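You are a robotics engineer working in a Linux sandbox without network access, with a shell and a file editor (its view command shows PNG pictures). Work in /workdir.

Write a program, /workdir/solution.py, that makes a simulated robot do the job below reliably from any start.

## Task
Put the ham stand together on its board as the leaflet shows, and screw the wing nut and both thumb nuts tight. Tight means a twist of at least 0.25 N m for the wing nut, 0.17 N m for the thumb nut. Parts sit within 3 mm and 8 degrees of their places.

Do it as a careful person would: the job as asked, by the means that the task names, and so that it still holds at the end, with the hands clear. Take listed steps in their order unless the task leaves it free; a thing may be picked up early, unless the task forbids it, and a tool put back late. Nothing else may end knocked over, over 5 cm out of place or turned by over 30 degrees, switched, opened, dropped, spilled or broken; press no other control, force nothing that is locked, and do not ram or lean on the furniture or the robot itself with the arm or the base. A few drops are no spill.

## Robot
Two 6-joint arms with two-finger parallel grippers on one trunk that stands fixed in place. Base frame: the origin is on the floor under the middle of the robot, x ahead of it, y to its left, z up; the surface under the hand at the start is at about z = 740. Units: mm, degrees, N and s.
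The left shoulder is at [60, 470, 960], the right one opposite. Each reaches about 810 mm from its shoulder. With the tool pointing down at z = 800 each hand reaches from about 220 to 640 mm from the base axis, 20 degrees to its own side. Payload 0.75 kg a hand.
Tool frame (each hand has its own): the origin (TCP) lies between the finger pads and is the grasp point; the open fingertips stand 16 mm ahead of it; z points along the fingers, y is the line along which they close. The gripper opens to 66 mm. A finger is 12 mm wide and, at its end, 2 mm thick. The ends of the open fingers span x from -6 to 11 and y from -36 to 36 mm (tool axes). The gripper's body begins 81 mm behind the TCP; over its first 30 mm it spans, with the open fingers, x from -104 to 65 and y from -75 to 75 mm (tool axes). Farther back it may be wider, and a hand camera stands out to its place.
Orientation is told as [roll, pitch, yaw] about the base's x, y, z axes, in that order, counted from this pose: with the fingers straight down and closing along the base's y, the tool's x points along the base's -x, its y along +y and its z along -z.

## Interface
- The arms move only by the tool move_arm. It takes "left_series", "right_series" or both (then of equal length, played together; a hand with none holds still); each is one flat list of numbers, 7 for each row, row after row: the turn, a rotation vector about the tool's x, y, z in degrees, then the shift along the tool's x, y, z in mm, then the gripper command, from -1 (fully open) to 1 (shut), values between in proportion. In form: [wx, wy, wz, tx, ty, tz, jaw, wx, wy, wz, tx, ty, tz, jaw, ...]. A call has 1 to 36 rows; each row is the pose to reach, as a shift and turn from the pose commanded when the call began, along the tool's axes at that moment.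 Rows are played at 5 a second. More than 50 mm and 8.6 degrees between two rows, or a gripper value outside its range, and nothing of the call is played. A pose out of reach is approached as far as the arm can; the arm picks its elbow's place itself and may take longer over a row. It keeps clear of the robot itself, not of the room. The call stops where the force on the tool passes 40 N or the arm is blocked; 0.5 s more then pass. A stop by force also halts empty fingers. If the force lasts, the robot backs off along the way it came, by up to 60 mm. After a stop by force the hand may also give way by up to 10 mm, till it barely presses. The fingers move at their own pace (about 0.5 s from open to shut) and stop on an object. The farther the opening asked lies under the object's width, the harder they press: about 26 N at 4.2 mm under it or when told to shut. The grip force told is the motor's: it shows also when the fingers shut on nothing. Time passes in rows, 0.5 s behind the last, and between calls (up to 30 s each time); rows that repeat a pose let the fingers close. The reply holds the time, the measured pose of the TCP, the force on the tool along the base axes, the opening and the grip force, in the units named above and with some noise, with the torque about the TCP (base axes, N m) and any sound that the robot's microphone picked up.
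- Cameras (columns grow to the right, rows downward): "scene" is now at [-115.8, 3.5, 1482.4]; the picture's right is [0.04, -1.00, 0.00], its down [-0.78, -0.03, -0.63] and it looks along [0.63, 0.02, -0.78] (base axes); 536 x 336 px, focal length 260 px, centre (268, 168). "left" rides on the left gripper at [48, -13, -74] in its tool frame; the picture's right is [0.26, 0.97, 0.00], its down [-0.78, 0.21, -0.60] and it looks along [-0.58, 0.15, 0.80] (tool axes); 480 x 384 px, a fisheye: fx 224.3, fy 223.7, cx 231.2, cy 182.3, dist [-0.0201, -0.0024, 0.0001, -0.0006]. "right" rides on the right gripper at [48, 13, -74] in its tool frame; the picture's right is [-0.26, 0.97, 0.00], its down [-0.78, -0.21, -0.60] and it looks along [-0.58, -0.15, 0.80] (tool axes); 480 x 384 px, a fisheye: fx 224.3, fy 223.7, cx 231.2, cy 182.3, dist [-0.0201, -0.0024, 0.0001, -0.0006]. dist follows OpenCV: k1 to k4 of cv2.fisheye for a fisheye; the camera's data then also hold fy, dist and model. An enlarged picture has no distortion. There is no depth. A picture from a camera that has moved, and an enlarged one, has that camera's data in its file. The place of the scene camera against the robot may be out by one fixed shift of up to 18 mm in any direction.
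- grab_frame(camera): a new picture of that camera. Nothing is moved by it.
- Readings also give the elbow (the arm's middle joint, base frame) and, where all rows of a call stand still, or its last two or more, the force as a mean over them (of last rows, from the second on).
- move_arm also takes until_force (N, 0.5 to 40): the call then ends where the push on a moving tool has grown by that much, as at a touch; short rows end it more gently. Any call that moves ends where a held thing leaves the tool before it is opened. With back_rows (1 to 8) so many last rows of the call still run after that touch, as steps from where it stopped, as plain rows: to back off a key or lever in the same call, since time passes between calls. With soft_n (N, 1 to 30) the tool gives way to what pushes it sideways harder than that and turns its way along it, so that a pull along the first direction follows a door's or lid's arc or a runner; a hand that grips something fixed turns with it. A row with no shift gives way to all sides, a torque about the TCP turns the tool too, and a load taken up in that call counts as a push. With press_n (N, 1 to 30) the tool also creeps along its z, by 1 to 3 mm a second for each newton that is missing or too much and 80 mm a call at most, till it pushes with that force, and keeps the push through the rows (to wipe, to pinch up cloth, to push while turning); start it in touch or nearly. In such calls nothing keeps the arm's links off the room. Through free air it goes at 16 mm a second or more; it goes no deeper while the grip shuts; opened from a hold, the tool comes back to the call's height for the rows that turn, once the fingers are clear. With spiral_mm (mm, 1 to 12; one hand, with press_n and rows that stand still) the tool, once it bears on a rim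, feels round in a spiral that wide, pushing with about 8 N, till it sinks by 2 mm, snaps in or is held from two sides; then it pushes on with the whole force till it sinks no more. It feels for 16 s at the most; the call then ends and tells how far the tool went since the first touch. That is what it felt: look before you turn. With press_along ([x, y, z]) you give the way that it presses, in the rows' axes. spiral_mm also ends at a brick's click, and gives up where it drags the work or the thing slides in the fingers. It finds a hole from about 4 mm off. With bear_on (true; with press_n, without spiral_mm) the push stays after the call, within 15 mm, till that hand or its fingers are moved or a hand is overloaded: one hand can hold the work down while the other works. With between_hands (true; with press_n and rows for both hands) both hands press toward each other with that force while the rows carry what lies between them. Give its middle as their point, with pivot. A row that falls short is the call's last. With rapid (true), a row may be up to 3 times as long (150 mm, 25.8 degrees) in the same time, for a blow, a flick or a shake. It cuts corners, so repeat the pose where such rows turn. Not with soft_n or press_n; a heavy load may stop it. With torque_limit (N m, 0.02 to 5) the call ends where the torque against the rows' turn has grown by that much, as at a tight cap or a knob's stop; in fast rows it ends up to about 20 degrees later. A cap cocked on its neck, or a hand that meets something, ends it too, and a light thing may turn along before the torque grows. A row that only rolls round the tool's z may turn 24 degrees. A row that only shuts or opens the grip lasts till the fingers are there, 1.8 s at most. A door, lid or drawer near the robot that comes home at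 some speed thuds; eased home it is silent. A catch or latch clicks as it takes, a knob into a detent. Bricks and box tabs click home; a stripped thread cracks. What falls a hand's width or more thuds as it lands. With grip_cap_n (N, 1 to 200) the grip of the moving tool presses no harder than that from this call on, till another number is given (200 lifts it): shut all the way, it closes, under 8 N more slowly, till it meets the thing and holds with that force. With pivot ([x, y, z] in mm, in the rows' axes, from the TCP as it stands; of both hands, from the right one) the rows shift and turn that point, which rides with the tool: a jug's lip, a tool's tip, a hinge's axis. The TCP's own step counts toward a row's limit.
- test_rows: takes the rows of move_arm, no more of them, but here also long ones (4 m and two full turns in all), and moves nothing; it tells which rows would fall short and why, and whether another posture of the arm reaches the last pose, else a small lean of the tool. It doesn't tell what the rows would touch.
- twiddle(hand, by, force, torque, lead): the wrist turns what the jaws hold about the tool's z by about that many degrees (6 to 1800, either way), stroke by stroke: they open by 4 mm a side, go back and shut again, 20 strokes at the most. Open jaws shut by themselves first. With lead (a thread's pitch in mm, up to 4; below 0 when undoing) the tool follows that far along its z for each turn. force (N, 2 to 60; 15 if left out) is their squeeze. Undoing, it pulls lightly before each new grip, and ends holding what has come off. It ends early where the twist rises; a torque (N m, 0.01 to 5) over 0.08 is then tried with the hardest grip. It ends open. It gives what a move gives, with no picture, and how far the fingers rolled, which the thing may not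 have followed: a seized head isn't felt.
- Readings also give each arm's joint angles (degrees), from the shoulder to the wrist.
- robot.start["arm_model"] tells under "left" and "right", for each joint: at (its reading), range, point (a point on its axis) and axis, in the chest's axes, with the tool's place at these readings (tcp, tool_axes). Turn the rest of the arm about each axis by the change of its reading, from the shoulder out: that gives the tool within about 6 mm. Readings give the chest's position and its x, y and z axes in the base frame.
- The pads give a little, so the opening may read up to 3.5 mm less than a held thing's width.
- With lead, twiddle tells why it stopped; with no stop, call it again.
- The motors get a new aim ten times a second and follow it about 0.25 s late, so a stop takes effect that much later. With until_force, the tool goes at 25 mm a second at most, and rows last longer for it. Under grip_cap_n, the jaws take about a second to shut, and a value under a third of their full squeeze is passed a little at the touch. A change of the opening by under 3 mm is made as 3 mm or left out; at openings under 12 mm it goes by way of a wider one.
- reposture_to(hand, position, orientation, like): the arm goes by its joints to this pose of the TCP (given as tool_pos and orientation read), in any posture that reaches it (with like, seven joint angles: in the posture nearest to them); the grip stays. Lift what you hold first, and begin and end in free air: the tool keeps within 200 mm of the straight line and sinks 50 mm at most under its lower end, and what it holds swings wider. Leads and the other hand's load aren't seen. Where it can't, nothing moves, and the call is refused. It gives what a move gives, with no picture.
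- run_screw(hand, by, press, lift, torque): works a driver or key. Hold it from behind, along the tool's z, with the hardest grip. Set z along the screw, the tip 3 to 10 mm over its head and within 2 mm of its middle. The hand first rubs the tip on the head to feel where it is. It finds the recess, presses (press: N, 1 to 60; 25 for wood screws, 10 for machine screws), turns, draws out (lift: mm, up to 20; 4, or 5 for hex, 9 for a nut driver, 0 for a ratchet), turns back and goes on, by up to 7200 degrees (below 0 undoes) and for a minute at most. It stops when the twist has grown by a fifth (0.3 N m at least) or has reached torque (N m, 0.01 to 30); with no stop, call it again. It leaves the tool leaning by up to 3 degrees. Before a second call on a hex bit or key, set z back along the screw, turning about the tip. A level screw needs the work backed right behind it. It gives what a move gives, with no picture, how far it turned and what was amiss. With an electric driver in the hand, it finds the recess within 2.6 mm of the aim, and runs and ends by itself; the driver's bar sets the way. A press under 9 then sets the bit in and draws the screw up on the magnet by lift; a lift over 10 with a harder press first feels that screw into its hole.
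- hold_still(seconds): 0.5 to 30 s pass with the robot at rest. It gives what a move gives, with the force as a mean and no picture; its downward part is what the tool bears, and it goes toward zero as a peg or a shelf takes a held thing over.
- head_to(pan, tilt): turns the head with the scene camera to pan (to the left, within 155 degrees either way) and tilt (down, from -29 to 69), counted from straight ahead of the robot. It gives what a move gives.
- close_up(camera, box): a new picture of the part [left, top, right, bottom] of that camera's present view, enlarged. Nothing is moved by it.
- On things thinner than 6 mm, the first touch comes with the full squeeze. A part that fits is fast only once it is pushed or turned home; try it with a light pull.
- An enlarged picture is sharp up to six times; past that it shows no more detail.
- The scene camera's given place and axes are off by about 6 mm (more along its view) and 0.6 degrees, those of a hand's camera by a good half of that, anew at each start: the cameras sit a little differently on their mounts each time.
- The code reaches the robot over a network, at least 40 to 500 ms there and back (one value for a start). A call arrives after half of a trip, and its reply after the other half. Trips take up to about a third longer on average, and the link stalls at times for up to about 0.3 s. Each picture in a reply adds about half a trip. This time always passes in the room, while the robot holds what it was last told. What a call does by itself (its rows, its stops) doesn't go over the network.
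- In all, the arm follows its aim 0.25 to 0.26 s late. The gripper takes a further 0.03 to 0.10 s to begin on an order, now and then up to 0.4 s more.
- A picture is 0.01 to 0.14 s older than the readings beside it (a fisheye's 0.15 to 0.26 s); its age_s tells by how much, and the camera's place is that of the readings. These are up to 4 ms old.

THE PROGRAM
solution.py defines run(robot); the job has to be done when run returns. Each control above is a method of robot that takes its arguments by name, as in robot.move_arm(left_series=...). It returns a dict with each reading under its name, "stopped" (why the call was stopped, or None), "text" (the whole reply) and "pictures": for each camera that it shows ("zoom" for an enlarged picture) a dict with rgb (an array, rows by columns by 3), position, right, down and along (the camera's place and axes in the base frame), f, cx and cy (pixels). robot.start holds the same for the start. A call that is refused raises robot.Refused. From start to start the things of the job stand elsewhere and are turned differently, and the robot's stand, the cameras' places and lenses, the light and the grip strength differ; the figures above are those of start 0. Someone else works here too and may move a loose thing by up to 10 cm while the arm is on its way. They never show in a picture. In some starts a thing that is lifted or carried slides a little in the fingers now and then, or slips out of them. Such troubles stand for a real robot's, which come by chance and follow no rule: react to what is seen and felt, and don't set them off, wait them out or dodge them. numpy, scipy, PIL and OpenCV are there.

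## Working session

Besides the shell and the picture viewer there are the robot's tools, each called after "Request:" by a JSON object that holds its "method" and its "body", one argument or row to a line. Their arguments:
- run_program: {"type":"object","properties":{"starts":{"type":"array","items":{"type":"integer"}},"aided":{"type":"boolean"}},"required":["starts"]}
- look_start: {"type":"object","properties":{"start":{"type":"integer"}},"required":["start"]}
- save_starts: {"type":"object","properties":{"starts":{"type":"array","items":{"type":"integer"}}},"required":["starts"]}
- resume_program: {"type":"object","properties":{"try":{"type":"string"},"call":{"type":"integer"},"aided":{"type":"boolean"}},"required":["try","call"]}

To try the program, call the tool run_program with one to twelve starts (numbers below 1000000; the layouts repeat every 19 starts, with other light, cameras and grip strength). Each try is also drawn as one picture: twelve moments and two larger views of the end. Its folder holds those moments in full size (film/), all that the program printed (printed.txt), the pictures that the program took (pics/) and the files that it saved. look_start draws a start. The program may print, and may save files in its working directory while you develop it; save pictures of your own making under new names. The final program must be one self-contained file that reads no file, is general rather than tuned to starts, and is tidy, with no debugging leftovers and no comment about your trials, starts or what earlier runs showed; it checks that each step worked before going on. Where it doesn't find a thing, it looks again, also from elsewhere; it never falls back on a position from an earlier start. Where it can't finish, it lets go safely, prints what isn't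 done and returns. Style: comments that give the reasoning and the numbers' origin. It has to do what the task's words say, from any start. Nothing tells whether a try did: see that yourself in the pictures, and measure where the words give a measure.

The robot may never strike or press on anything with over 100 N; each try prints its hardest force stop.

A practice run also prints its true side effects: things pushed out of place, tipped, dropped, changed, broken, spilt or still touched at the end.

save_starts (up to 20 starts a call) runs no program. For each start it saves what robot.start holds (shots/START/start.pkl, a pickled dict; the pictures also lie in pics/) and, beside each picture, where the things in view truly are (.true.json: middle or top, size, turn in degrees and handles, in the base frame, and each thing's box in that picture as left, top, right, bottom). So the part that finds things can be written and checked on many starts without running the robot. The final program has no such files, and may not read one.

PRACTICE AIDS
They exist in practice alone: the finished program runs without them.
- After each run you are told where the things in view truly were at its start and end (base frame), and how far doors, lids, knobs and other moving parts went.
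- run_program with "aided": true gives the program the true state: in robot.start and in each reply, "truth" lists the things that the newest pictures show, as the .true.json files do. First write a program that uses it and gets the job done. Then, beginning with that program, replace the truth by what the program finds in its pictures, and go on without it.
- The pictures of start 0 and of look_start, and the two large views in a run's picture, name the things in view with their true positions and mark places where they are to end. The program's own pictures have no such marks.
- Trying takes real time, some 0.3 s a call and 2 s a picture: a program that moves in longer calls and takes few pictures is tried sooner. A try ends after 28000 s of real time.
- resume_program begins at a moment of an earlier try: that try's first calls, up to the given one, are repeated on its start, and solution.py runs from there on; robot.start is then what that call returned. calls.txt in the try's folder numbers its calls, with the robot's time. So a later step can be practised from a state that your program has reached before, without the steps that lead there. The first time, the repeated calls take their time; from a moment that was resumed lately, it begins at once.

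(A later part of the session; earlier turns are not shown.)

```bash
cd /workdir/dev; cat e_hand.py
```

```text
# ---------------------------------------------------------------------------
# The arms. Link lengths and limits are those of robot.start["arm_model"].
# ---------------------------------------------------------------------------
AXES = np.array([(0, 0, 1), (0, 1, 0), (0, 1, 0), (1, 0, 0), (0, 1, 0), (1, 0, 0)], float)
LINKS = np.array([(0, 0, 0), (0, 0, 0), (59.55, 0, 300), (200, 0, 0), (100, 0, 0), (104.7, 0, 0)])
FLANGE_TO_TCP = pose((95.05, 0, 0), rot((0, 90 * DEG, 0)))
UPPER_ARM, FOREARM, WRIST_TO_TCP = norm(LINKS[2]), 300.0, 199.75
# Kept off the stops, off the stretched elbow (-79) and off the straight wrist (0).
LOWEST, HIGHEST = np.radians([(-120, -95, -62, -150, 12, -170), (120, 64, 82, 150, 120, 170)])
DOWN = np.diag([-1.0, 1.0, -1.0])   # the tool's axes at orientation [0, 0, 0]
FULL_OPENING, FINGERTIP = 66.0, 15.6
PAD_X = 3.5     # the middle of the fingertips lies so far off the tool's z axis
# Measured by moving each joint to and fro: it stops short of its aim by FRICTION
# and hangs beyond it by SAG.
FRICTION = np.radians([0.28, 0.58, 0.38, 0.13, 0.1, 0.27])
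SAG = np.radians([0.0, 0.35, 0.1, 0.0, 0.1, 0.0])
WIND_BACK = np.radians([0.6, 0.8, 0.7, 0.8, 0.8, 1.2])     # enough to take up each joint's slack
JOINT_PACE = np.radians([3.5, 3.5, 3.5, 6, 6, 7])          # in one row of a free move


def chain(shoulder, q):
    """The frames of the six links, then the tool's."""
    frames = [pose(shoulder)]
    for axis, link, angle in zip(AXES, LINKS, q):
        frames.append(frames[-1] @ pose(link, rot(axis * angle)))
    return frames[1:] + [frames[-1] @ FLANGE_TO_TCP]


def joint_angles(shoulder, T):
    """The joint angles for a tool pose, elbow up. Out of reach gives the stretched arm."""
    wrist = T[:3, 3] - WRIST_TO_TCP * T[:3, 2] - shoulder
    d, offset = norm(wrist), np.arctan2(LINKS[2, 0], LINKS[2, 2])
    at_shoulder = np.arccos(np.clip((UPPER_ARM ** 2 + d ** 2 - FOREARM ** 2) / (2 * UPPER_ARM * d), -1, 1))
    at_elbow = np.arccos(np.clip((UPPER_ARM ** 2 + FOREARM ** 2 - d ** 2) / (2 * UPPER_ARM * FOREARM), -1, 1))
    q0 = np.arctan2(wrist[1], wrist[0])
    q1 = np.pi / 2 - np.arctan2(wrist[2], norm(wrist[:2])) - at_shoulder - offset
    q2 = np.pi / 2 + offset - at_elbow
    M = (rot(UP * q0) @ rot((0, q1 + q2, 0))).T @ T[:3, :3] @ FLANGE_TO_TCP[:3, :3].T
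    return np.array([q0, q1, q2, np.arctan2(M[1, 0], -M[2, 0]), np.arccos(np.clip(M[0, 0], -1, 1)),
                     np.arctan2(M[0, 1], M[0, 2])])


def joint_margin(q):
    return min((q - LOWEST).min(), (HIGHEST - q).min())


def joint_line(start, goal, fineness=1):
    n = int(fineness * (abs(goal - start) / JOINT_PACE).max()) + 1
    return [start + (goal - start) * (k + 1) / n for k in range(n)]


def between(A, B, share):
    return pose(A[:3, 3] + share * (B[:3, 3] - A[:3, 3]), A[:3, :3] @ rot(share * rotvec(inv(A) @ B)))


def gap(A, B):
    """Distance in mm and angle in degrees between two poses."""
    return norm(A[:3, 3] - B[:3, 3]), norm(rotvec(inv(A) @ B)) / DEG


def finger_corners(opening, side, depths):
    """A finger is a wedge; these slopes were fitted to its outline in the hand's camera."""
    return [(x, side * (opening / 2 + y), FINGERTIP - d)
            for d in depths for x in (-1.3 - 0.34 * d, 9.0 + 0.185 * d) for y in (0.088 * d - 0.06, 1.21 + 0.467 * d)]


def fingertips_shape(opening):
    s = Shape()
    for side in (-1, 1):
        corners = finger_corners(opening, side, (0, 24))
        s.solid(corners)
        for a, b in ((0, 2), (2, 3), (0, 4), (3, 7)):   # the edges of its outline
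            s.line(corners[a], corners[b], 0.15)
    return s


# The gripper's body as boxes in the tool's axes: rail, hand camera, bracket, motor.
GRIPPER_BOXES = (((-34, 34), (-75, 75), (-120, -81)), ((34, 62), (-26, 26), (-125, -62)),
                 ((-104, -34), (-28, 28), (-150, -81)), ((-30, 30), (-30, 30), (-200, -120)))


def gripper_shape(opening):
    s = Shape()
    for side in (-1, 1):
        s.solid(finger_corners(opening, side, (0, 55)))
        s.box((-18, 18), side * (opening / 2 + np.array([0, 28])), (-81, FINGERTIP - 55))
    for box in GRIPPER_BOXES[:1] + GRIPPER_BOXES[2:]:
        s.box(*box)
    return s


class Trouble(Exception):
    """A step didn't work out; it may on another try."""


class Stopped(Trouble):
    """A move ended early: the arm met something, or lost what it held."""


class Hand:
    """An arm as a frame of the belief. Its states are the errors of its joint readings:
    a fixed offset, a give under its own weight, and a rest that changes as it moves."""
    OFFSET = np.radians([0.7, 0.9, 0.9, 2.0, 2.0, 3.5])
    GIVE = np.radians([0.4, 0.4])
    REST = np.radians([0.1, 0.1, 0.12, 0.25, 0.25, 0.3])

    def __init__(self, robot, belief, side):
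        self.robot, self.side, self.sign = robot, side, 1 if side == "left" else -1
        start = robot.start
        self.shoulder = np.add(start["chest position"], start["arm_model"][side]["point"][1])
        self.value, self.q, self.known_pose = np.zeros(14), None, (None, None)
        belief.enrol(self, np.r_[self.OFFSET, self.GIVE, self.REST])
        self.read(start)
        self.aim, self.way = self.reading, np.zeros(6)
        self.opening, self.shut = FULL_OPENING, False
        self.held, self.transfer = None, None
        self.mount = inv(self.reading) @ camera_pose(start["pictures"][side])
        self.camera = Frame(belief, self.mount, spread(2.5, 3.4, 0.35, 0.35), parent=self)
        self.fingers = Frame(belief, np.eye(4), np.zeros(6), parent=self)
        self.lens = View(start["pictures"][side], self.camera)

    def nudge(self, d):
        self.value = self.value + d

    def error_basis(self, q):
        """How the joints' errors follow from the states; the give goes with each lever."""
        fore = np.cos(q[1] + q[2])
        levers = np.zeros((6, 2))
        levers[1, 0], levers[2, 1] = 0.6 * fore + 0.8 * np.sin(q[1] + 0.2), fore
        return np.c_[np.eye(6), levers, np.eye(6)]

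    @property
    def true_q(self):
        return self.q + self.error_basis(self.q) @ self.value

    @property
    def T(self):
        key = (self.q.tobytes(), self.value.tobytes())
        if key != self.known_pose[0]:
            self.known_pose = key, chain(self.shoulder, self.true_q)[-1]
        return self.known_pose[1]

    def jacobian(self):
        frames = chain(self.shoulder, self.true_q)
        turns = np.array([F[:3, :3] @ axis for F, axis in zip(frames, AXES)])
        twists = np.c_[np.cross([F[:3, 3] for F in frames[:6]], turns), turns].T
        J = np.zeros((6, len(self.belief.cov)))
        J[:, self.at] = twists @ self.error_basis(self.q)
        return J

    def joints_for(self, T):
        """What the joints will read when the tool truly is at T."""
        q = joint_angles(self.shoulder, T)
        return q - self.error_basis(q) @ self.value

    def read(self, reply):
        turn = Rotation.from_euler("xyz", reply[self.side + "_orientation"], degrees=True).as_matrix()
        self.width, self.upthrust = reply[self.side + "_grip_width"], reply[self.side + "_ft_force"][2]
        self.take_reading(pose(reply[self.side + "_tool_pos"], turn @ DOWN))

    def take_reading(self, T):
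        q = joint_angles(self.shoulder, T)
        if self.q is not None:      # the rest is new after a move of some 30 degrees
            keep = np.exp(-(abs(q - self.q) + 0.3 * abs(q - self.q).max()) / (30 * DEG))
            self.belief.fade(self.at[8:], keep, self.REST * np.sqrt(1 - keep ** 2))
            self.value = np.r_[self.value[:8], self.value[8:] * keep]
        self.reading, self.q = T, q

    def bodies(self):
        """What of this arm may hide things from a camera."""
        frames, forearm = chain(self.shoulder, self.true_q), Shape()
        forearm.box((-30, 320), (-32, 32), (-32, 32))
        return [Body(self.T, gripper_shape(self.width), 1.5), Body(frames[2], forearm, 5.0)]

    # --- Motion. The robot doesn't tell its aim, so it is tracked here. ---
    def aims_along(self, path):
        """Aims that lead each joint by its friction, in the way that it moves."""
        aims, last = [], self.q
        for q in path:
            moving = abs(q - last) > 0.1 * DEG
            self.way, last = np.where(moving, np.sign(q - last), self.way), np.where(moving, q, last)
            aims.append(chain(self.shoulder, q + self.way * FRICTION - SAG)[-1])
        return aims

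    def rows_through(self, aims, pace):
        """Fill in rows so that none is longer than pace mm or pace / 5 degrees."""
        rows, last = [], self.aim
        for aim in aims:
            mm, degrees = gap(last, aim)
            n = int(max(mm / pace, degrees / min(8.0, 1 + pace / 5))) + 1
            rows += [between(last, aim, (k + 1) / n) for k in range(n)]
            last = aim
        return rows

    @property
    def jaw(self):
        return 1.0 if self.shut else 1 - 2 * self.opening / FULL_OPENING

    def series(self, rows):
        steps = [inv(self.aim) @ row for row in rows]
        return [float(x) for D in steps for x in (*rotvec(D) / DEG, *D[:3, 3], self.jaw)]

    def account(self, reply, aim):
        """Take in the reply to a move toward this aim; a stop puts the aim where the tool is."""
        self.read(reply)
        self.aim = self.reading if reply["stopped"] else aim
        if reply["stopped"]:
            self.way = np.zeros(6)

    def anchor(self, share=1.0):
        """At rest in free air the aim leads the reading by the friction: let the tracked aim
        agree with that. Whatever a move fell short by is thus made up for in the next."""
        self.aim = between(self.aim, chain(self.shoulder, self.q + self.way * FRICTION - SAG)[-1], share)

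    def play(self, aims, pace=30.0, **options):
        return play_together({self: aims}, pace, **options)

    def work_jaws(self, shut):
        self.shut = shut
        try:
            self.play([self.aim] * 2)
        except Stopped:     # a stop halts the fingers, too
            self.play([self.aim] * 2)

    def grip(self):
        self.work_jaws(True)

    def release(self):
        self.work_jaws(False)

    def relax(self):
        """Aim at where the tool is, with no lead: it then pushes on nothing and stays put."""
        self.way = np.zeros(6)
        self.play(self.aims_along([self.q]))

    def roll(self, degrees, pace=23.0, shift=(0, 0, 0), pivot=0.0, **options):
        """Shift the aim, then turn the tool by pace degrees in a row, about a line that lies
        pivot mm off its z axis. Returns whether the call ended at the torque limit."""
        turns = np.linspace(0, degrees, int(abs(degrees) / pace) + 2)
        first = pose(self.aim[:3, :3].T @ shift)
        steps = [(turn, first @ flat(pivot, yaw=turn * DEG) @ flat(-pivot)) for turn in (*turns, degrees)]
        series = [float(x) for turn, D in steps for x in (0, 0, turn, *D[:3, 3], self.jaw)]
        reply = self.robot.move_arm(**{self.side + "_series": series}, **options)
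        self.account(reply, self.aim @ steps[-1][1])
        note("roll", round(degrees), "q5", self.q[5] / DEG, "at", self.T[:3, 3], "F", reply[self.side + "_ft_force"], "M", reply[self.side + "_wrist_torque"], "w", self.width, reply[self.side + "_finger_force"], level=2)  # DEV
        if reply["stopped"]:
            self.relax()
        return "torque" in (reply["stopped"] or "")

    def follow(self, way):
        """Go through these true joint angles, halting at each so as not to cut the corner."""
        path = [q for a, b in zip(way, way[1:]) for q in joint_line(a, b) + [b]]
        self.play(self.aims_along([q - self.error_basis(q) @ self.value for q in path + path[-1:]]), 48.0)
        self.anchor()

    def line(self, start, goal, step):
        n = int(max(gap(start, goal)[0] / step, gap(start, goal)[1] / 5)) + 1
        return [self.joints_for(between(start, goal, (k + 1) / n)) for k in range(n)]

    def glide(self, goal, pace=15.0, start=None, **options):
        """Move the tool along a straight line."""
        path = self.line(self.T if start is None else start, goal, 0.9 * pace)
        return self.play(self.aims_along(path), pace, **options)

    def sink(self, depth, pace, **options):
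        """Lower the aim straight down. No joint is led anew, so none jumps sideways."""
        return self.play([shifted(self.aim, UP * -depth)], pace, **options)

    def lift(self, height):
        self.glide(shifted(self.T, UP * height), 8.0)
        self.anchor()

    def arrive(self, goal, rise=0.0, tolerance=0.6, tries=4):
        """Come down to a pose exactly, from rise mm above it.

        Friction leaves a plain move some millimetres off, but the same approach repeats to
        half a millimetre if every joint comes from the same side. So the joints are wound
        back, the approach is rehearsed, and what it missed by is added to the next."""
        top, target = shifted(goal, UP * rise), self.joints_for(goal)
        way = np.where(self.joints_for(shifted(goal, UP * -1)) >= target, 1.0, -1.0)
        for attempt in range(tries):
            over = self.joints_for(top)
            path = self.line(self.T, top, 12)[:-1] if gap(self.T, top)[0] > 12 else []
            path += [over - way * WIND_BACK * share for share in (1, 1, 0.67, 0.33, 0)]
            aims = self.aims_along(path + (self.line(top, goal, 6) if rise else []))
            self.play(aims + aims[-1:], 20.0)
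            if self.T[2, 3] - goal[2, 3] > 3 and self.upthrust > 9:     # in free air it reads under 5 N
                raise Stopped("something is in the way")
            miss = self.miss(goal)
            self.anchor(1.0 if miss > 2 else 0.5)   # half of a small miss is mere scatter
            note("arrive", self.side, (self.T[:3, 3] - goal[:3, 3]).round(1), round(gap(self.T, goal)[1], 2), self.upthrust, level=2)  # DEV
            if miss < tolerance:
                break
        return miss

    def miss(self, goal):
        """How far the fingertips, or the underside of what they hold, are off their place. Less
        counts where the jaws will centre a thing anyway, and in the height of a part over its pins."""
        point = self.held.value[:3, 3] if self.held else UP * FINGERTIP
        off = carry(self.T, point) - carry(goal, point)
        off = off * (1, 1, 0.3) if self.held else off @ goal[:3, :3] * (1, 0.6, 0.8)
        return norm(off) + 0.2 * gap(self.T, goal)[1]


def play_together(aims, pace, **options):
    """Play the hands' aims, in as many calls as it takes. Returns the last reply."""
    rows = {hand: hand.rows_through(poses, pace) for hand, poses in aims.items()}
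    count = max(map(len, rows.values()))
    rows = {hand: r + r[-1:] * (count - len(r)) for hand, r in rows.items()}
    done = 0
    while done < count:
        n = 1   # a call has 36 rows at most, and its turns must stay under a half turn
        while n < min(36, count - done) and all(gap(h.aim, r[done + n])[1] < 165 for h, r in rows.items()):
            n += 1
        series = {hand.side + "_series": hand.series(r[done:done + n]) for hand, r in rows.items()}
        reply = next(iter(aims)).robot.move_arm(**series, **options)
        done += n
        for hand, r in rows.items():
            hand.account(reply, r[done - 1])
        if reply["stopped"]:
            raise Stopped(reply["stopped"])
    return reply
```

```bash
cd /workdir/dev; cat f_plan.py
```

```text
# ---------------------------------------------------------------------------
# Keeping clear: points on the arm against the solids of everything else
# ---------------------------------------------------------------------------
def points_on_box(xs, ys, zs, step):
    axes = [np.linspace(min(a), max(a), int(abs(a[1] - a[0]) / step) + 2) for a in (xs, ys, zs)]
    points = np.array(list(itertools.product(*axes)))
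    return points[((points == points.min(0)) | (points == points.max(0))).any(1)]


@functools.lru_cache(maxsize=64)
def points_on_shape(shape, step):
    """Points along every line between two corners of each solid."""
    points = []
    for corners in shape.corners:
        for a, b in itertools.combinations(corners, 2):
            points += list(np.linspace(a, b, int(norm(a - b) / step) + 2))
    points = np.array(points)
    return points[np.unique((points / (0.7 * step)).round(), axis=0, return_index=True)[1]]


BODY_POINTS = np.vstack([points_on_box(*box, 18) for box in GRIPPER_BOXES])


def gripper_spheres(opening):
    """Centres in the tool's axes and radii. The body keeps 6 mm more room than the fingers."""
    fingers = np.vstack([finger_corners(opening, side, (0, 4, 9, 15, 22, 30, 40, 50, 62, 75)) for side in (-1, 1)])
    fingers[:, 0] = np.clip(fingers[:, 0], -18, 18)
    fingers[:, 1] = np.clip(fingers[:, 1], -opening / 2 - 28, opening / 2 + 28)
    fingers = np.vstack([fingers, fingers * (0, 1, 1) + (PAD_X, 0, 0)])
    return np.vstack([fingers, BODY_POINTS]), np.r_[np.zeros(len(fingers)), np.full(len(BODY_POINTS), 6.0)]


def robot_body(shoulder):
    """The table, the robot's deck and the arm's own foot, measured in the scene picture."""
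    s = Shape()
    s.box((-500, 1500), (-1500, 1500), (0, TABLE_Z))
    s.box((-500, 150), (-700, 700), (0, 835))
    s.post(*shoulder[:2], (835, 900), 100, slack=0)
    s.post(*shoulder[:2], (900, 1020), 65, slack=0)
    return Body(np.eye(4), s)


class Room:
    """What one arm, with this opening and this load, has to keep clear of."""

    def __init__(self, hand, bodies, opening, load=None):
        self.hand = hand
        self.points, self.radii = gripper_spheres(opening)
        if load is not None:
            self.points, self.radii = np.vstack([self.points, load]), np.r_[self.radii, np.zeros(len(load))]
        self.solids = []
        for body in [robot_body(hand.shoulder)] + list(bodies):
            for planes, corners in zip(body.shape.solids, body.shape.corners):
                corners = carry(body.T, corners)
                self.solids.append((planes @ inv(body.T), corners.min(0), corners.max(0)))
        self.low, self.high = (np.array([s[k] for s in self.solids]) for k in (1, 2))

    def gaps(self, q, within=30.0):
        """The room left toward each solid that is near, at these true joint angles."""
        frames = chain(self.hand.shoulder, q)
        forearm = carry(frames[2], np.outer(np.arange(50, 301, 25), (1, 0, 0)))
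        points = np.vstack([carry(frames[-1], self.points), forearm])
        radii = np.r_[self.radii, np.full(len(forearm), 40.0)]
        near = (self.low < points.max(0) + 40 + within).all(1) & (self.high > points.min(0) - 40 - within).all(1)
        gaps = [within]
        for k in np.flatnonzero(near):
            planes, low, high = self.solids[k]
            outside = norm(np.maximum(0, np.maximum(low - points, points - high))) - radii
            some = outside < within
            if some.any():
                by_planes = (points[some] @ planes[:, :3].T + planes[:, 3]).max(1) - radii[some]
                gaps.append(np.where(outside[some] + radii[some] > 0, np.maximum(by_planes, outside[some]), by_planes).min())
        return np.array(gaps)

    def crowding(self, T, rise):
        """The cost of coming down to a tool pose from rise mm above it; infinite on a touch."""
        cost = 0.0
        for lift in np.linspace(0, rise, int(rise / 35) + 2):
            gaps = self.gaps(joint_angles(self.hand.shoulder, shifted(T, UP * lift)), within=15.0)
            if gaps.min() < 0.7:
                return np.inf
            cost = max(cost, (6 / (gaps + 1) - 6 / 16).sum())
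        return cost

    def route(self, start, goal, margin, scatter=0):
        """Joint angles from start to goal by way of raised and drawn-in poses, and of so many
        poses scattered about those; or None."""
        shoulder, nodes = self.hand.shoulder, [start, goal]
        for q in (start, goal):
            T = chain(shoulder, q)[-1]
            inward = (shoulder - T[:3, 3]) * (1, 1, 0)
            for share, z in itertools.product((0, 0.07, 0.2, 0.45), (T[2, 3] + 30, T[2, 3] + 80, 980, 1060, 1140)):
                if z > T[2, 3] - 40:
                    nodes.append(joint_angles(shoulder, shifted(T, inward * share + UP * (z - T[2, 3]))))
            nodes += [joint_angles(shoulder, T @ pose(UP * -back)) for back in (40, 80)]
        random = np.random.default_rng(scatter)
        nodes += [np.clip(q + random.normal(0, 2.5 * JOINT_PACE), LOWEST + DEG, HIGHEST - DEG)
                  for q in random.choice(nodes, scatter)]
        nodes = nodes[:2] + [q for q in nodes[2:] if joint_margin(q) > 0 and self.gaps(q).min() > margin]
        at_ends = [self.gaps(q).min() for q in (start, goal)]
        cost = norm((np.array(nodes)[:, None] - nodes) * (3, 3, 2, 1, 1, 0.5)) + 0.15
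        cost[1], cost[:, 0] = np.inf, np.inf
        clear = set()

        def is_clear(a, b):
            path = joint_line(nodes[a], nodes[b], 1.6)
            for k in sorted(range(len(path)), key=lambda k: k % 4):
                # Next to a tight end the way need be no wider than it is there.
                needed = min(margin, *(room - 1 + abs(path[k] - q).max() / DEG for room, q in zip(at_ends, (start, goal))))
                if self.gaps(path[k], margin + 1).min() < needed:
                    return False
            return True

        while True:
            total, before = dijkstra(np.where(np.isinf(cost), 0, cost), indices=0, return_predecessors=True)
            if np.isinf(total[1]):
                return None
            way = [1]
            while way[0]:
                way.insert(0, before[way[0]])
            for edge in zip(way, way[1:]):
                if edge not in clear and not is_clear(*edge):
                    cost[edge] = np.inf
                    break
                clear.add(edge)
            else:
                return [nodes[k] for k in way]


# ---------------------------------------------------------------------------
# Grips. The jaws always close level; the tool may lean about that line.
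# ---------------------------------------------------------------------------
HOVER = 12.0            # a part is aimed from so far above what it is to meet
LOOK_HEIGHT = 30.0      # the hand looks at a thing from so far above the end of its way


class Grip:
    def __init__(self, point, closing, width, lean, beyond, top, cost=0.0, pad_x=PAD_X):
        """The pads meet the part at point, with the fingertips so far beyond it.
        There the part reaches up to top."""
        R = rot(UP * (closing - 90) * DEG) @ DOWN @ rot((0, lean * DEG, 0))
        self.contact = np.array([pad_x, 0, FINGERTIP - beyond])
        self.pose = pose(np.array(point) - R @ self.contact, R)
        self.width, self.lean = width, lean
        self.opening = min(FULL_OPENING, max(width + 14, 30))
        self.rise = top + 8 - carry(self.pose, UP * FINGERTIP)[2]   # lifts the fingers clear of the part
        # A positive lean puts the hand's camera on top, where it sees what lies below.
        self.cost = cost + abs(lean) / (25 if lean > 0 else 12)

    def dearer(self, by, opening=None):
        twin = copy.copy(self)
        twin.cost, twin.opening = self.cost + by, opening or self.opening
        return twin


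def grips(points, closings, width, leans, beyond, top, **more):
    found = [Grip(p, c, width, lean, beyond, top, **more) for p in points for c in closings for lean in leans]
    return found + [g.dearer(1.0, width + 8) for g in found if width + 8 < g.opening]     # for tight places


NUT_X = 2.5     # a nut is held near the tool's axis, but well off the pads' edge
ALONG, ACROSS, ALL_ROUND = (0, 180), (90, 270), range(0, 360, 15)
SLIGHT, STEEP = (0, 12, -12, 24, -24, 36), (0, 15, 30, 45, 55, 65, 75, -20, -40)
GRIPS = {
    CRADLE: grips([(0, 21, 16), (0, -21, 16)], ALONG, 44, SLIGHT, 8, 34)
    + grips([(31, 0, 7), (-31, 0, 7)], ACROSS, 24, SLIGHT, 4, 20, cost=1.0),
    DISH: grips([(0, 0, 19)], ALL_ROUND, 58, SLIGHT, 9, 20),
    UPRIGHT: grips([(0, 0, 122)], ACROSS, 40, STEEP, 14, 152) + grips([(0, 0, 122)], ALONG, 50, STEEP, 14, 152, cost=0.5),
    ARM: grips([(0, 0, 11)], ACROSS, 40, SLIGHT, 8, 20),
    WING_NUT: grips([(0, 0, 7)], ACROSS, 17, SLIGHT, 4.5, 20, pad_x=NUT_X)
    + grips([(0, 0, 10)], ACROSS, 17, SLIGHT, 3, 20, cost=3.0, pad_x=NUT_X)
    + grips([(0, 0, 13)], ALONG, 41, SLIGHT, 7, 20, cost=1.0),
    YOKE: grips([(0, 36, 64), (0, -36, 64)], (70, 90, 110, 250, 270, 290), 11, STEEP, 10, 104)
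    + grips([(0, 0, 23)], ALONG, 15, [0], 3, 30),
    BAR: grips([(0, 0, 7)], ACROSS, 20, SLIGHT, 4.5, 12)
    + grips([(-18, 0, 7), (18, 0, 7)], ACROSS, 20, SLIGHT, 4.5, 12, cost=1.5)
    + grips([(0, 0, 10)], ACROSS, 20, [0], 2.5, 12, cost=4.0),      # above a tray's rim
    THUMB_NUT: grips([(0, 0, 7)], ALL_ROUND, 24, SLIGHT, 4.5, 12, pad_x=NUT_X)
    + grips([(0, 0, 10)], ALL_ROUND, 24, [0], 2.5, 12, cost=4.0, pad_x=NUT_X),
}
# The board is drawn along by the foot of its rod and by a pin.
ROD_GRIPS = [g for z in (70, 90) for g in grips([(ROD_X, 0, z)], ALL_ROUND, 8, (55, -45, -55), 17, z + 8, cost=z / 20 - 3.5)]
PIN_GRIPS = grips([(PINS_X - 35, 0, 39), (PINS_X + 35, 0, 39)], ALL_ROUND, 8, (0, 15, 30), 5.5, 46)


def turned_variants(kind, T):
    """All poses in which the part looks as it does at T."""
    period = kind.period or 30 * DEG
    return [T @ flat(yaw=k * period) for k in range(round(2 * np.pi / period))]


def strain(hand, T, rise):
    """The cost of the postures at a tool pose and rise mm above it; infinite out of reach."""
    margin = min(joint_margin(joint_angles(hand.shoulder, shifted(T, UP * lift))) for lift in (0, rise))
    return np.inf if margin < 0 else max(0.0, 1 - margin / (20 * DEG)) * 2


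class Transfer:
    """A hand and a grip that take a thing from one pose to another."""

    def __init__(self, cost, hand, grip, source, target):
        self.cost, self.hand, self.grip, self.source, self.target = cost, hand, grip, source, target
        self.to_seat, self.troubles = False, 0

    def turn(self, yaw):
        """Go along with a turn of the thing's own axes."""
        self.grip = copy.copy(self.grip)
        self.grip.pose = flat(yaw=-yaw) @ self.grip.pose
        self.source = self.source @ flat(yaw=yaw)

    def reverse(self):
        """The thing is to go back where it came from."""
        self.target, self.to_seat = self.source, False


def plan_transfer(hands, shape, choices, source, targets, lift, bodies):
    """The cheapest Transfer to one of the targets, coming down from lift mm above; or None."""
    options = []
    for hand in hands:
        if max(norm(T[:3, 3] - hand.shoulder) for T in (source, targets[0])) > 950:
            continue
        for grip in choices:
            first = grip.cost + strain(hand, source @ grip.pose, grip.rise + LOOK_HEIGHT)
            if first < np.inf:
                options += [Transfer(first + strain(hand, T @ grip.pose, max(lift, grip.rise)), hand, grip, source, T)
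                            for T in targets]
    best, rooms, at_source = None, {}, {}

    def crowding(option, T, rise):
        hand, grip = option.hand, option.grip
        key = hand, grip.opening, id(T)
        if key not in rooms:
            rooms[key] = Room(hand, bodies + [Body(T, shape)], grip.opening)
        return rooms[key].crowding(T @ grip.pose, rise)

    for option in sorted(options, key=lambda o: o.cost):
        limit = best.cost if best else np.inf
        if option.cost + 1.0 >= limit:      # the ground under the fingertips alone costs that much
            break
        key = option.hand, option.grip
        if key not in at_source:
            at_source[key] = crowding(option, source, option.grip.rise + LOOK_HEIGHT)
        option.cost += at_source[key]
        if option.cost < limit:
            option.cost += crowding(option, option.target, option.grip.rise + LOOK_HEIGHT)
            best = option if option.cost < limit else best
    return best


def vantage(room, point, distance, bearing=0.0):
    """A tool pose from which the hand's camera sees a point from above and from about
    this distance; bearing turns the line of sight from the arm's own direction."""
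    hand, options = room.hand, []
    ahead = np.arctan2(*(point - hand.shoulder)[1::-1])
    for turn, lean, stretch in itertools.product((0, -25, 25), (0, 15, 30, 45), (1, 1.3, 1.7, 2.2)):
        R = rot(UP * (ahead + (bearing + turn) * DEG)) @ DOWN @ rot((0, -lean * DEG, 0))
        # The point shows above the fingers in the picture, where they hide nothing.
        T = pose(point - R @ (hand.mount[:3, 3] + stretch * distance * np.array([-0.2, 0, 0.98])), R)
        options.append((strain(hand, T, 0) + abs(turn) / 25 + lean / 30 + 3 * (stretch - 1), T))
    for cost, T in sorted(options, key=lambda o: o[0]):
        if cost < np.inf and room.gaps(joint_angles(hand.shoulder, T), 46).min() > 45:
            return T
    return None
```

```bash
cd /workdir/dev; cat g_layout.py h_eyes.py
```

```text
# ---------------------------------------------------------------------------
# Who takes what where. The thumb nuts are turned with an upright tool 260 mm over
# the table, which a hand can do only within about 510 mm of its shoulder. So the
# board is first drawn near one hand, and parts that it couldn't reach later are
# passed over to its side.
# ---------------------------------------------------------------------------
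AWKWARD = 7.0       # a Transfer that costs more has little room or reach to spare
# M8 and M6: the pitch; how high over its seat a nut stands when the thread takes; the task's
# torque and half as much again; an opening that passes the nut; and where on the pads the nut
# is held: a round one rolls off their edge unless it is near their middle.
Thread = collections.namedtuple("Thread", "pitch length torque opening pad_x")
THREADS = {WING_NUT: Thread(1.25, 7.5, 0.38, 52, 0.0), THUMB_NUT: Thread(1.0, 5.2, 0.26, 44, 3.0)}


class Seat:
    """A part's place on the finished stand, in the board's axes. It goes onto base, whose pins or
    rim it meets entry mm above that place. There it has some play, in mm and in degrees of turn."""

    def __init__(self, base, x, y, z, yaw, entry, play):
        self.base, self.T, self.entry = base, flat(x, y, BOARD_TOP + z, yaw * DEG), entry
        self.play = spread(play[0], 0.15, 0.2, play[1])


class Layout:
    def __init__(self, table, hands):
        self.table, self.hands = table, hands
        t = table
        self.seats = {      # in the leaflet's order
            t.cradle: Seat(t.board, PINS_X, 0, 0, 0, 15.7, (0.6, 1.0)),
            t.dish: Seat(t.board, RING_X, 0, 0, 0, 6.5, (1.0, 0.0)),
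            t.upright: Seat(t.board, ROD_X, 0, 0, 0, 178, (0.7, 1.5)),
            t.arm: Seat(t.board, ROD_X + 15, 0, 140, 0, 38, (0.7, 1.5)),
            t.wing_nut: Seat(t.board, ROD_X, 0, 160, 0, 18, (0.15, 3.0)),
            t.yoke: Seat(t.arm, SOCKET_X, 0, 142, 0, 18, (0.5, 2.5)),
            t.bar: Seat(t.yoke, SOCKET_X, 0, 222, 90, 24, (0.6, 1.0)),
            t.nuts[0]: Seat(t.yoke, SOCKET_X, 36, 234, 0, 12, (0.15, 0.0)),
            t.nuts[1]: Seat(t.yoke, SOCKET_X, -36, 234, 0, 12, (0.15, 0.0)),
        }
        self.movable = [t.bar, t.wing_nut, *t.nuts]
        self.way = []       # the poses that the board is still to go through

    def seat_pose(self, thing, planned=False):
        """The place of a part: by the plan, or taken from what it goes onto as that really stands."""
        base = self.table.board if planned else self.seats[thing].base
        on_base = inv(self.seats[base].T) if base in self.seats else np.eye(4)
        return base.T @ on_base @ self.seats[thing].T

    def offset(self, thing):
        return inv(self.seat_pose(thing)) @ thing.T

    def height(self, thing):
        """How far a part is over its place."""
        return self.offset(thing)[2, 3]

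    def settle(self, thing, height=0.0):
        """Take a part to be on its seat, turned as it was last seen, give or take its play."""
        seat, turn = self.seats[thing], yaw_of(self.offset(thing))
        thing.put(inv(seat.base.T) @ self.seat_pose(thing) @ flat(z=height, yaw=turn), seat.play, seat.base)

    def bodies(self, *without):
        return [t for t in self.table.known if t not in without] + self.table.clutter

    def nearest_hand(self, T):
        return min(self.hands, key=lambda h: norm(h.shoulder - T[:3, 3]))

    def plan_step(self, thing, source):
        """The Transfer of a part to its seat, in the room as it will be at its turn."""
        order = list(self.seats)
        earlier = order[:order.index(thing)]
        bodies = self.bodies(thing, *earlier) + [Body(self.seat_pose(t, planned=True), t.shape) for t in earlier]
        choices = [g for g in GRIPS[thing.kind] if g.lean == 0 or thing.kind not in THREADS]
        targets = turned_variants(thing.kind, self.seat_pose(thing, planned=True))
        return plan_transfer(self.hands, thing.shape, choices, source, targets, self.seats[thing].entry + HOVER, bodies)

    def is_swept(self, thing, T):
        """Whether the board, on its way, would come too close to a thing at T."""
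        points = carry(T, points_on_shape(thing.shape, 15))
        poses = self.board_sweep(self.way)
        gaps = [self.table.board.shape.distance(carry(inv(B), points)).min() for B in poses]
        return min(gaps) < min(gaps[0] - 2, 20)

    def is_free(self, thing, T):
        """Whether a thing at T leaves room for the fingers and for the board's way."""
        points = carry(T, points_on_shape(thing.shape, 15))
        return not self.is_swept(thing, T) and all(
            b.shape.distance(carry(inv(b.T), points)).min() > 25 for b in self.bodies(thing, *self.table.trays))

    def is_on_board(self, thing):
        return self.table.ground(thing.T[None, :3, 3])[0] == TABLE_Z + BOARD_TOP

    def spots(self, thing, hands):
        """Free poses for a thing that these hands reach, the handiest first, no two close together."""
        places = self.table.free_places(min(thing.kind.radius, 40) + 8)
        reach = np.array([norm((places - hand.shoulder)[:, :2]) for hand in hands])
        cost = (np.maximum(0, abs(reach - 390) - 70) ** 2).sum(0) / 100 + 0.03 * norm(places - thing.T[:3, 3])
        tried, ahead = [], yaw_of(self.table.board.T)
        for k in np.argsort(cost):
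            if len(tried) < 10 and reach[:, k].max() < 680 and all(norm(places[k] - other) > 35 for other in tried):
                for yaw in (ahead + np.pi / 2, ahead) if thing.kind.period else (0,):
                    T = flat(*places[k], yaw)
                    if self.table.is_level(carry(T, np.vstack(thing.shape.corners))) and self.is_free(thing, T):
                        tried.append(places[k])
                        yield T

    def plan_to(self, hands, thing, source, target):
        return plan_transfer(hands, thing.shape, GRIPS[thing.kind], source, turned_variants(thing.kind, target),
                             HOVER, self.bodies(thing))

    def plan_move(self, thing, spots):
        """A cheap Transfer of a thing to one of the first spots that a hand can take it to."""
        plans = (self.plan_to(self.hands, thing, thing.T, T) for T in spots)
        return min(itertools.islice(filter(None, plans), 3), key=lambda p: p.cost, default=None)

    def plan_hop(self, thing):
        """The next Transfer on a part's way to a place from which it can go to its seat."""
        def is_handy(T):
            step = self.plan_step(thing, T)
            return step is not None and step.cost < AWKWARD

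        taker = self.nearest_hand(self.seat_pose(thing, planned=True))
        if self.plan_to([taker], thing, thing.T, thing.T):
            return self.plan_move(thing, filter(is_handy, self.spots(thing, [taker])))
        # The other hand has to pass it over, mostly by the gap between the dish and the cradle.
        gap_spots = [self.table.board.T @ flat(GAP_X, y, BOARD_TOP, 90 * DEG)
                     for y in (-48, -22, 0, 22, 48) if abs(y) + thing.kind.radius < 72]
        pairs = [(self.plan_to(self.hands, thing, thing.T, T), self.plan_to([taker], thing, T, T))
                 for T in gap_spots + list(self.spots(thing, self.hands))]
        return min(filter(all, pairs), key=lambda p: p[0].cost + p[1].cost, default=[None])[0]

    def board_sweep(self, way):
        poses = [self.table.board.T]
        for goal in way:
            poses += [between(poses[-1], goal, share) for share in (0.2, 0.4, 0.6, 0.8, 1.0)]
        return poses

    def board_cost(self, x, y, yaw):
        """How awkward the rest of the job is with the board at these poses (arrays)."""
        def at(bx, by):
            return np.stack([x + bx * np.cos(yaw) - by * np.sin(yaw), y + bx * np.sin(yaw) + by * np.cos(yaw)], -1)

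        def beyond(value, limit, scale):
            return (np.maximum(0, value - limit) / scale) ** 2

        t = self.table
        studs = np.min([np.maximum(*(norm(at(SOCKET_X, k) - h.shoulder[:2]) for k in (-36, 36))) for h in self.hands], 0)
        yoke = norm(at(SOCKET_X, 0) - self.nearest_hand(t.yoke.T).shoulder[:2])
        rod = norm(at(ROD_X, 0) - self.nearest_hand(t.upright.T).shoulder[:2])
        front = np.min([at(a, b)[..., 0] for a in (-220, 220) for b in (-75, 75)], 0)
        return (beyond(studs, 480, 12) + beyond(yoke, 640, 35) + beyond(rod, 680, 35)
                + beyond(-front, -t.edge - 8, 12) + beyond(-front, -205, 12))

    def plan_board(self, fixed=None):
        """Choose where the board goes, and a way there past all but the small parts that can be moved."""
        board = self.table.board
        self.movable = [t for t in self.movable if t is not fixed]
        now = np.array([*board.T[:2, 3], yaw_of(board.T)])
        steps = np.mgrid[-300:41:8, -160:161:8, -40:41:4].reshape(3, -1).T * (1, 1, DEG)
        cost = self.board_cost(*(now + steps).T) + norm(steps * (1, 1, 300)) / 150
        self.way = []
        if self.board_cost(*now) < 2:
            return
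        points = np.vstack([carry(b.T, points_on_shape(b.shape, 12)) for b in self.bodies(board, *self.movable)])
        points = points[points[:, 2] < TABLE_Z + 30]

        def room(T):
            return (abs(carry(inv(T), points)[:, :2]) - (220, 75)).max(1).min()

        needed = min(8.0, room(board.T) - 1)
        for step in steps[np.argsort(cost)]:
            goal = flat(*now[:2] + step[:2], TABLE_Z, now[2] + step[2])
            if room(goal) > 10:
                for turned in (None, 1, 0):     # straight there, or first toward the robot
                    way = [goal] if turned is None else [flat(goal[0, 3], now[1], TABLE_Z, now[2] + turned * step[2]), goal]
                    if all(room(T) > needed for T in self.board_sweep(way)):
                        self.way = way
                        return

    def plan_drag(self):
        """The two hands' Transfers for the next leg of the board's way, or None.
        A pin creeps along the pads under a steady pull, so the jaws close along its way."""
        board, goal = self.table.board, self.way[0]
        rod_hand, pair = self.nearest_hand(board.T @ flat(ROD_X)), []
        for hand in self.hands:
            x, choices = (ROD_X, ROD_GRIPS) if hand is rod_hand else (PINS_X, PIN_GRIPS)
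            way = carry(inv(board.T) @ goal, (x, 0, 0)) - (x, 0, 0)
            choices = [g.dearer(12 * (1 - abs(g.pose[:3, 1] @ way) / norm(way))) for g in choices]
            pair.append(plan_transfer([hand], board.shape, choices, board.T, [goal], 0, self.bodies(board)))
        return pair if all(pair) else None


# ---------------------------------------------------------------------------
# Looking: enlarged pictures of just what matters, fitted into the belief
# ---------------------------------------------------------------------------
class Eyes:
    """Takes the pictures. Like a Hand it has a side, a camera and a lens: the scene camera's."""
    side = "scene"

    def __init__(self, robot, table, hands):
        self.robot, self.table, self.hands, self.belief = robot, table, hands, table.belief
        robot.head_to(pan=0, tilt=52)
        picture = robot.grab_frame(camera="scene")["pictures"]["scene"]
        self.camera = Frame(self.belief, camera_pose(picture), spread(12, 12, 0.6, 0.6))
        self.lens = View(picture, self.camera)

    def enlarge(self, source, low, high):
        box = np.r_[np.maximum(np.floor(low), 0), np.minimum(np.ceil(high), source.lens.size)]
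        picture = self.robot.close_up(camera=source.side, box=[int(x) for x in box])["pictures"]["zoom"]
        if source is not self:      # the picture tells the newest reading of the arm
            source.take_reading(camera_pose(picture) @ inv(source.mount))
        return picture

    def survey(self):
        """The whole table, stitched from six enlarged pictures."""
        whole = self.robot.grab_frame(camera="scene")["pictures"]["scene"]
        grid = table_grid(20).reshape(-1, 3)
        uv = np.clip(self.lens.project(np.vstack([grid, grid[grid[:, 0] < 580] + 170 * UP])), 0, self.lens.size)
        us, vs = (np.linspace(uv[:, k].min(), uv[:, k].max(), n + 1) for k, n in ((0, 3), (1, 2)))
        tiles = [self.enlarge(self, (us[i] - 2, vs[j] - 2), (us[i + 1] + 2, vs[j + 1] + 2))
                 for i in range(3) for j in range(2)]
        return View(stitch(whole, tiles), self.camera)

    def zoom(self, source, points, margin):
        """A view of these points with so many mm about them, or None if they are out of sight."""
        lens = source.lens
        uv = lens.project(np.reshape(points, (-1, 1, 3)) + margin * np.vstack([np.eye(3), -np.eye(3)])).reshape(-1, 2)
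        if lens.contains(uv).mean() < 0.2:
            return None
        uv = np.clip(uv, 0, lens.size)
        shape = lens.size if source is self else np.full(2, lens.size.min())
        size = shape * np.clip((np.ptp(uv, axis=0) / shape).max(), 1 / 6, 1)    # sharp up to six times
        low = np.clip((uv.min(0) + uv.max(0) - size) / 2, 0, lens.size - size)
        return View(self.enlarge(source, low, low + size), source.camera)

    def blockers(self):
        return self.table.known + [body for hand in self.hands for body in hand.bodies()]

    def see(self, view, things, least=0.55, blockers=None):
        """Learn from a view if it shows the things where the belief allows them to be.
        Returns the support, or 0 if they don't show."""
        if view is None:
            return 0.0
        before = self.belief.save()
        was = [t.T for t in things]  # DEV
        sightings = fit_edges(self.belief, [view], things, blockers or self.blockers())
        counts = [len(s.points) for s in sightings]
        support = np.average([s.support for s in sightings], weights=counts) if sum(counts) >= 15 else 0.0
        record(self, view, things, sightings, support, was, before)  # DEV
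        if support < least:
            self.belief.restore(before)
            return 0.0
        return support

    def insist(self, view, things, allow, guesses):
        """See the things after allow(guess) has let them move, with ever bolder guesses until one
        fits well. A bolder one has to do clearly better to be kept. Returns the best support."""
        before = self.belief.save()
        best, kept = 0.0, before
        for guess in guesses if view else ():
            allow(guess)
            support = self.see(view, things)
            if support > best + 0.06:
                best, kept = support, self.belief.save()
            self.belief.restore(before)
            if support > 0.72:
                break
        self.belief.restore(kept)
        return best

    def outline(self, thing):
        return carry(thing.T, np.vstack(thing.shape.corners))

    def look_at(self, source, thing):
        """Whether a loose thing is still about where it was; if so, its pose is sharpened."""
        margin = 8 + 3 * thing.doubt(source.camera, thing.middle)
        turn = bool(thing.kind.period)
        moves = spread(0.3, 0.05, 0.05, 0.5 * turn), spread(4, 1, 2, 10 * turn)
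        return self.insist(self.zoom(source, self.outline(thing), margin), [thing], thing.loosen, moves)

    def learn_mount(self, hand):
        """Find where the hand's camera sits against the fingers, from a narrow and a wide opening."""
        for opening in (60, 20, 60):
            hand.opening = opening
            hand.release()
            hand.fingers.shape, hand.fingers.name = fingertips_shape(hand.width), "fingers"
            points = carry(hand.T, np.vstack(hand.fingers.shape.corners))
            view = self.zoom(hand, points, 2 + 3 * hand.fingers.doubt(hand.camera, hand.T[:3, 3]))
            self.see(view, [hand.fingers], 0.7, [hand.fingers])
        return hand.fingers.doubt(hand.camera, hand.T[:3, 3]) < 0.7
```

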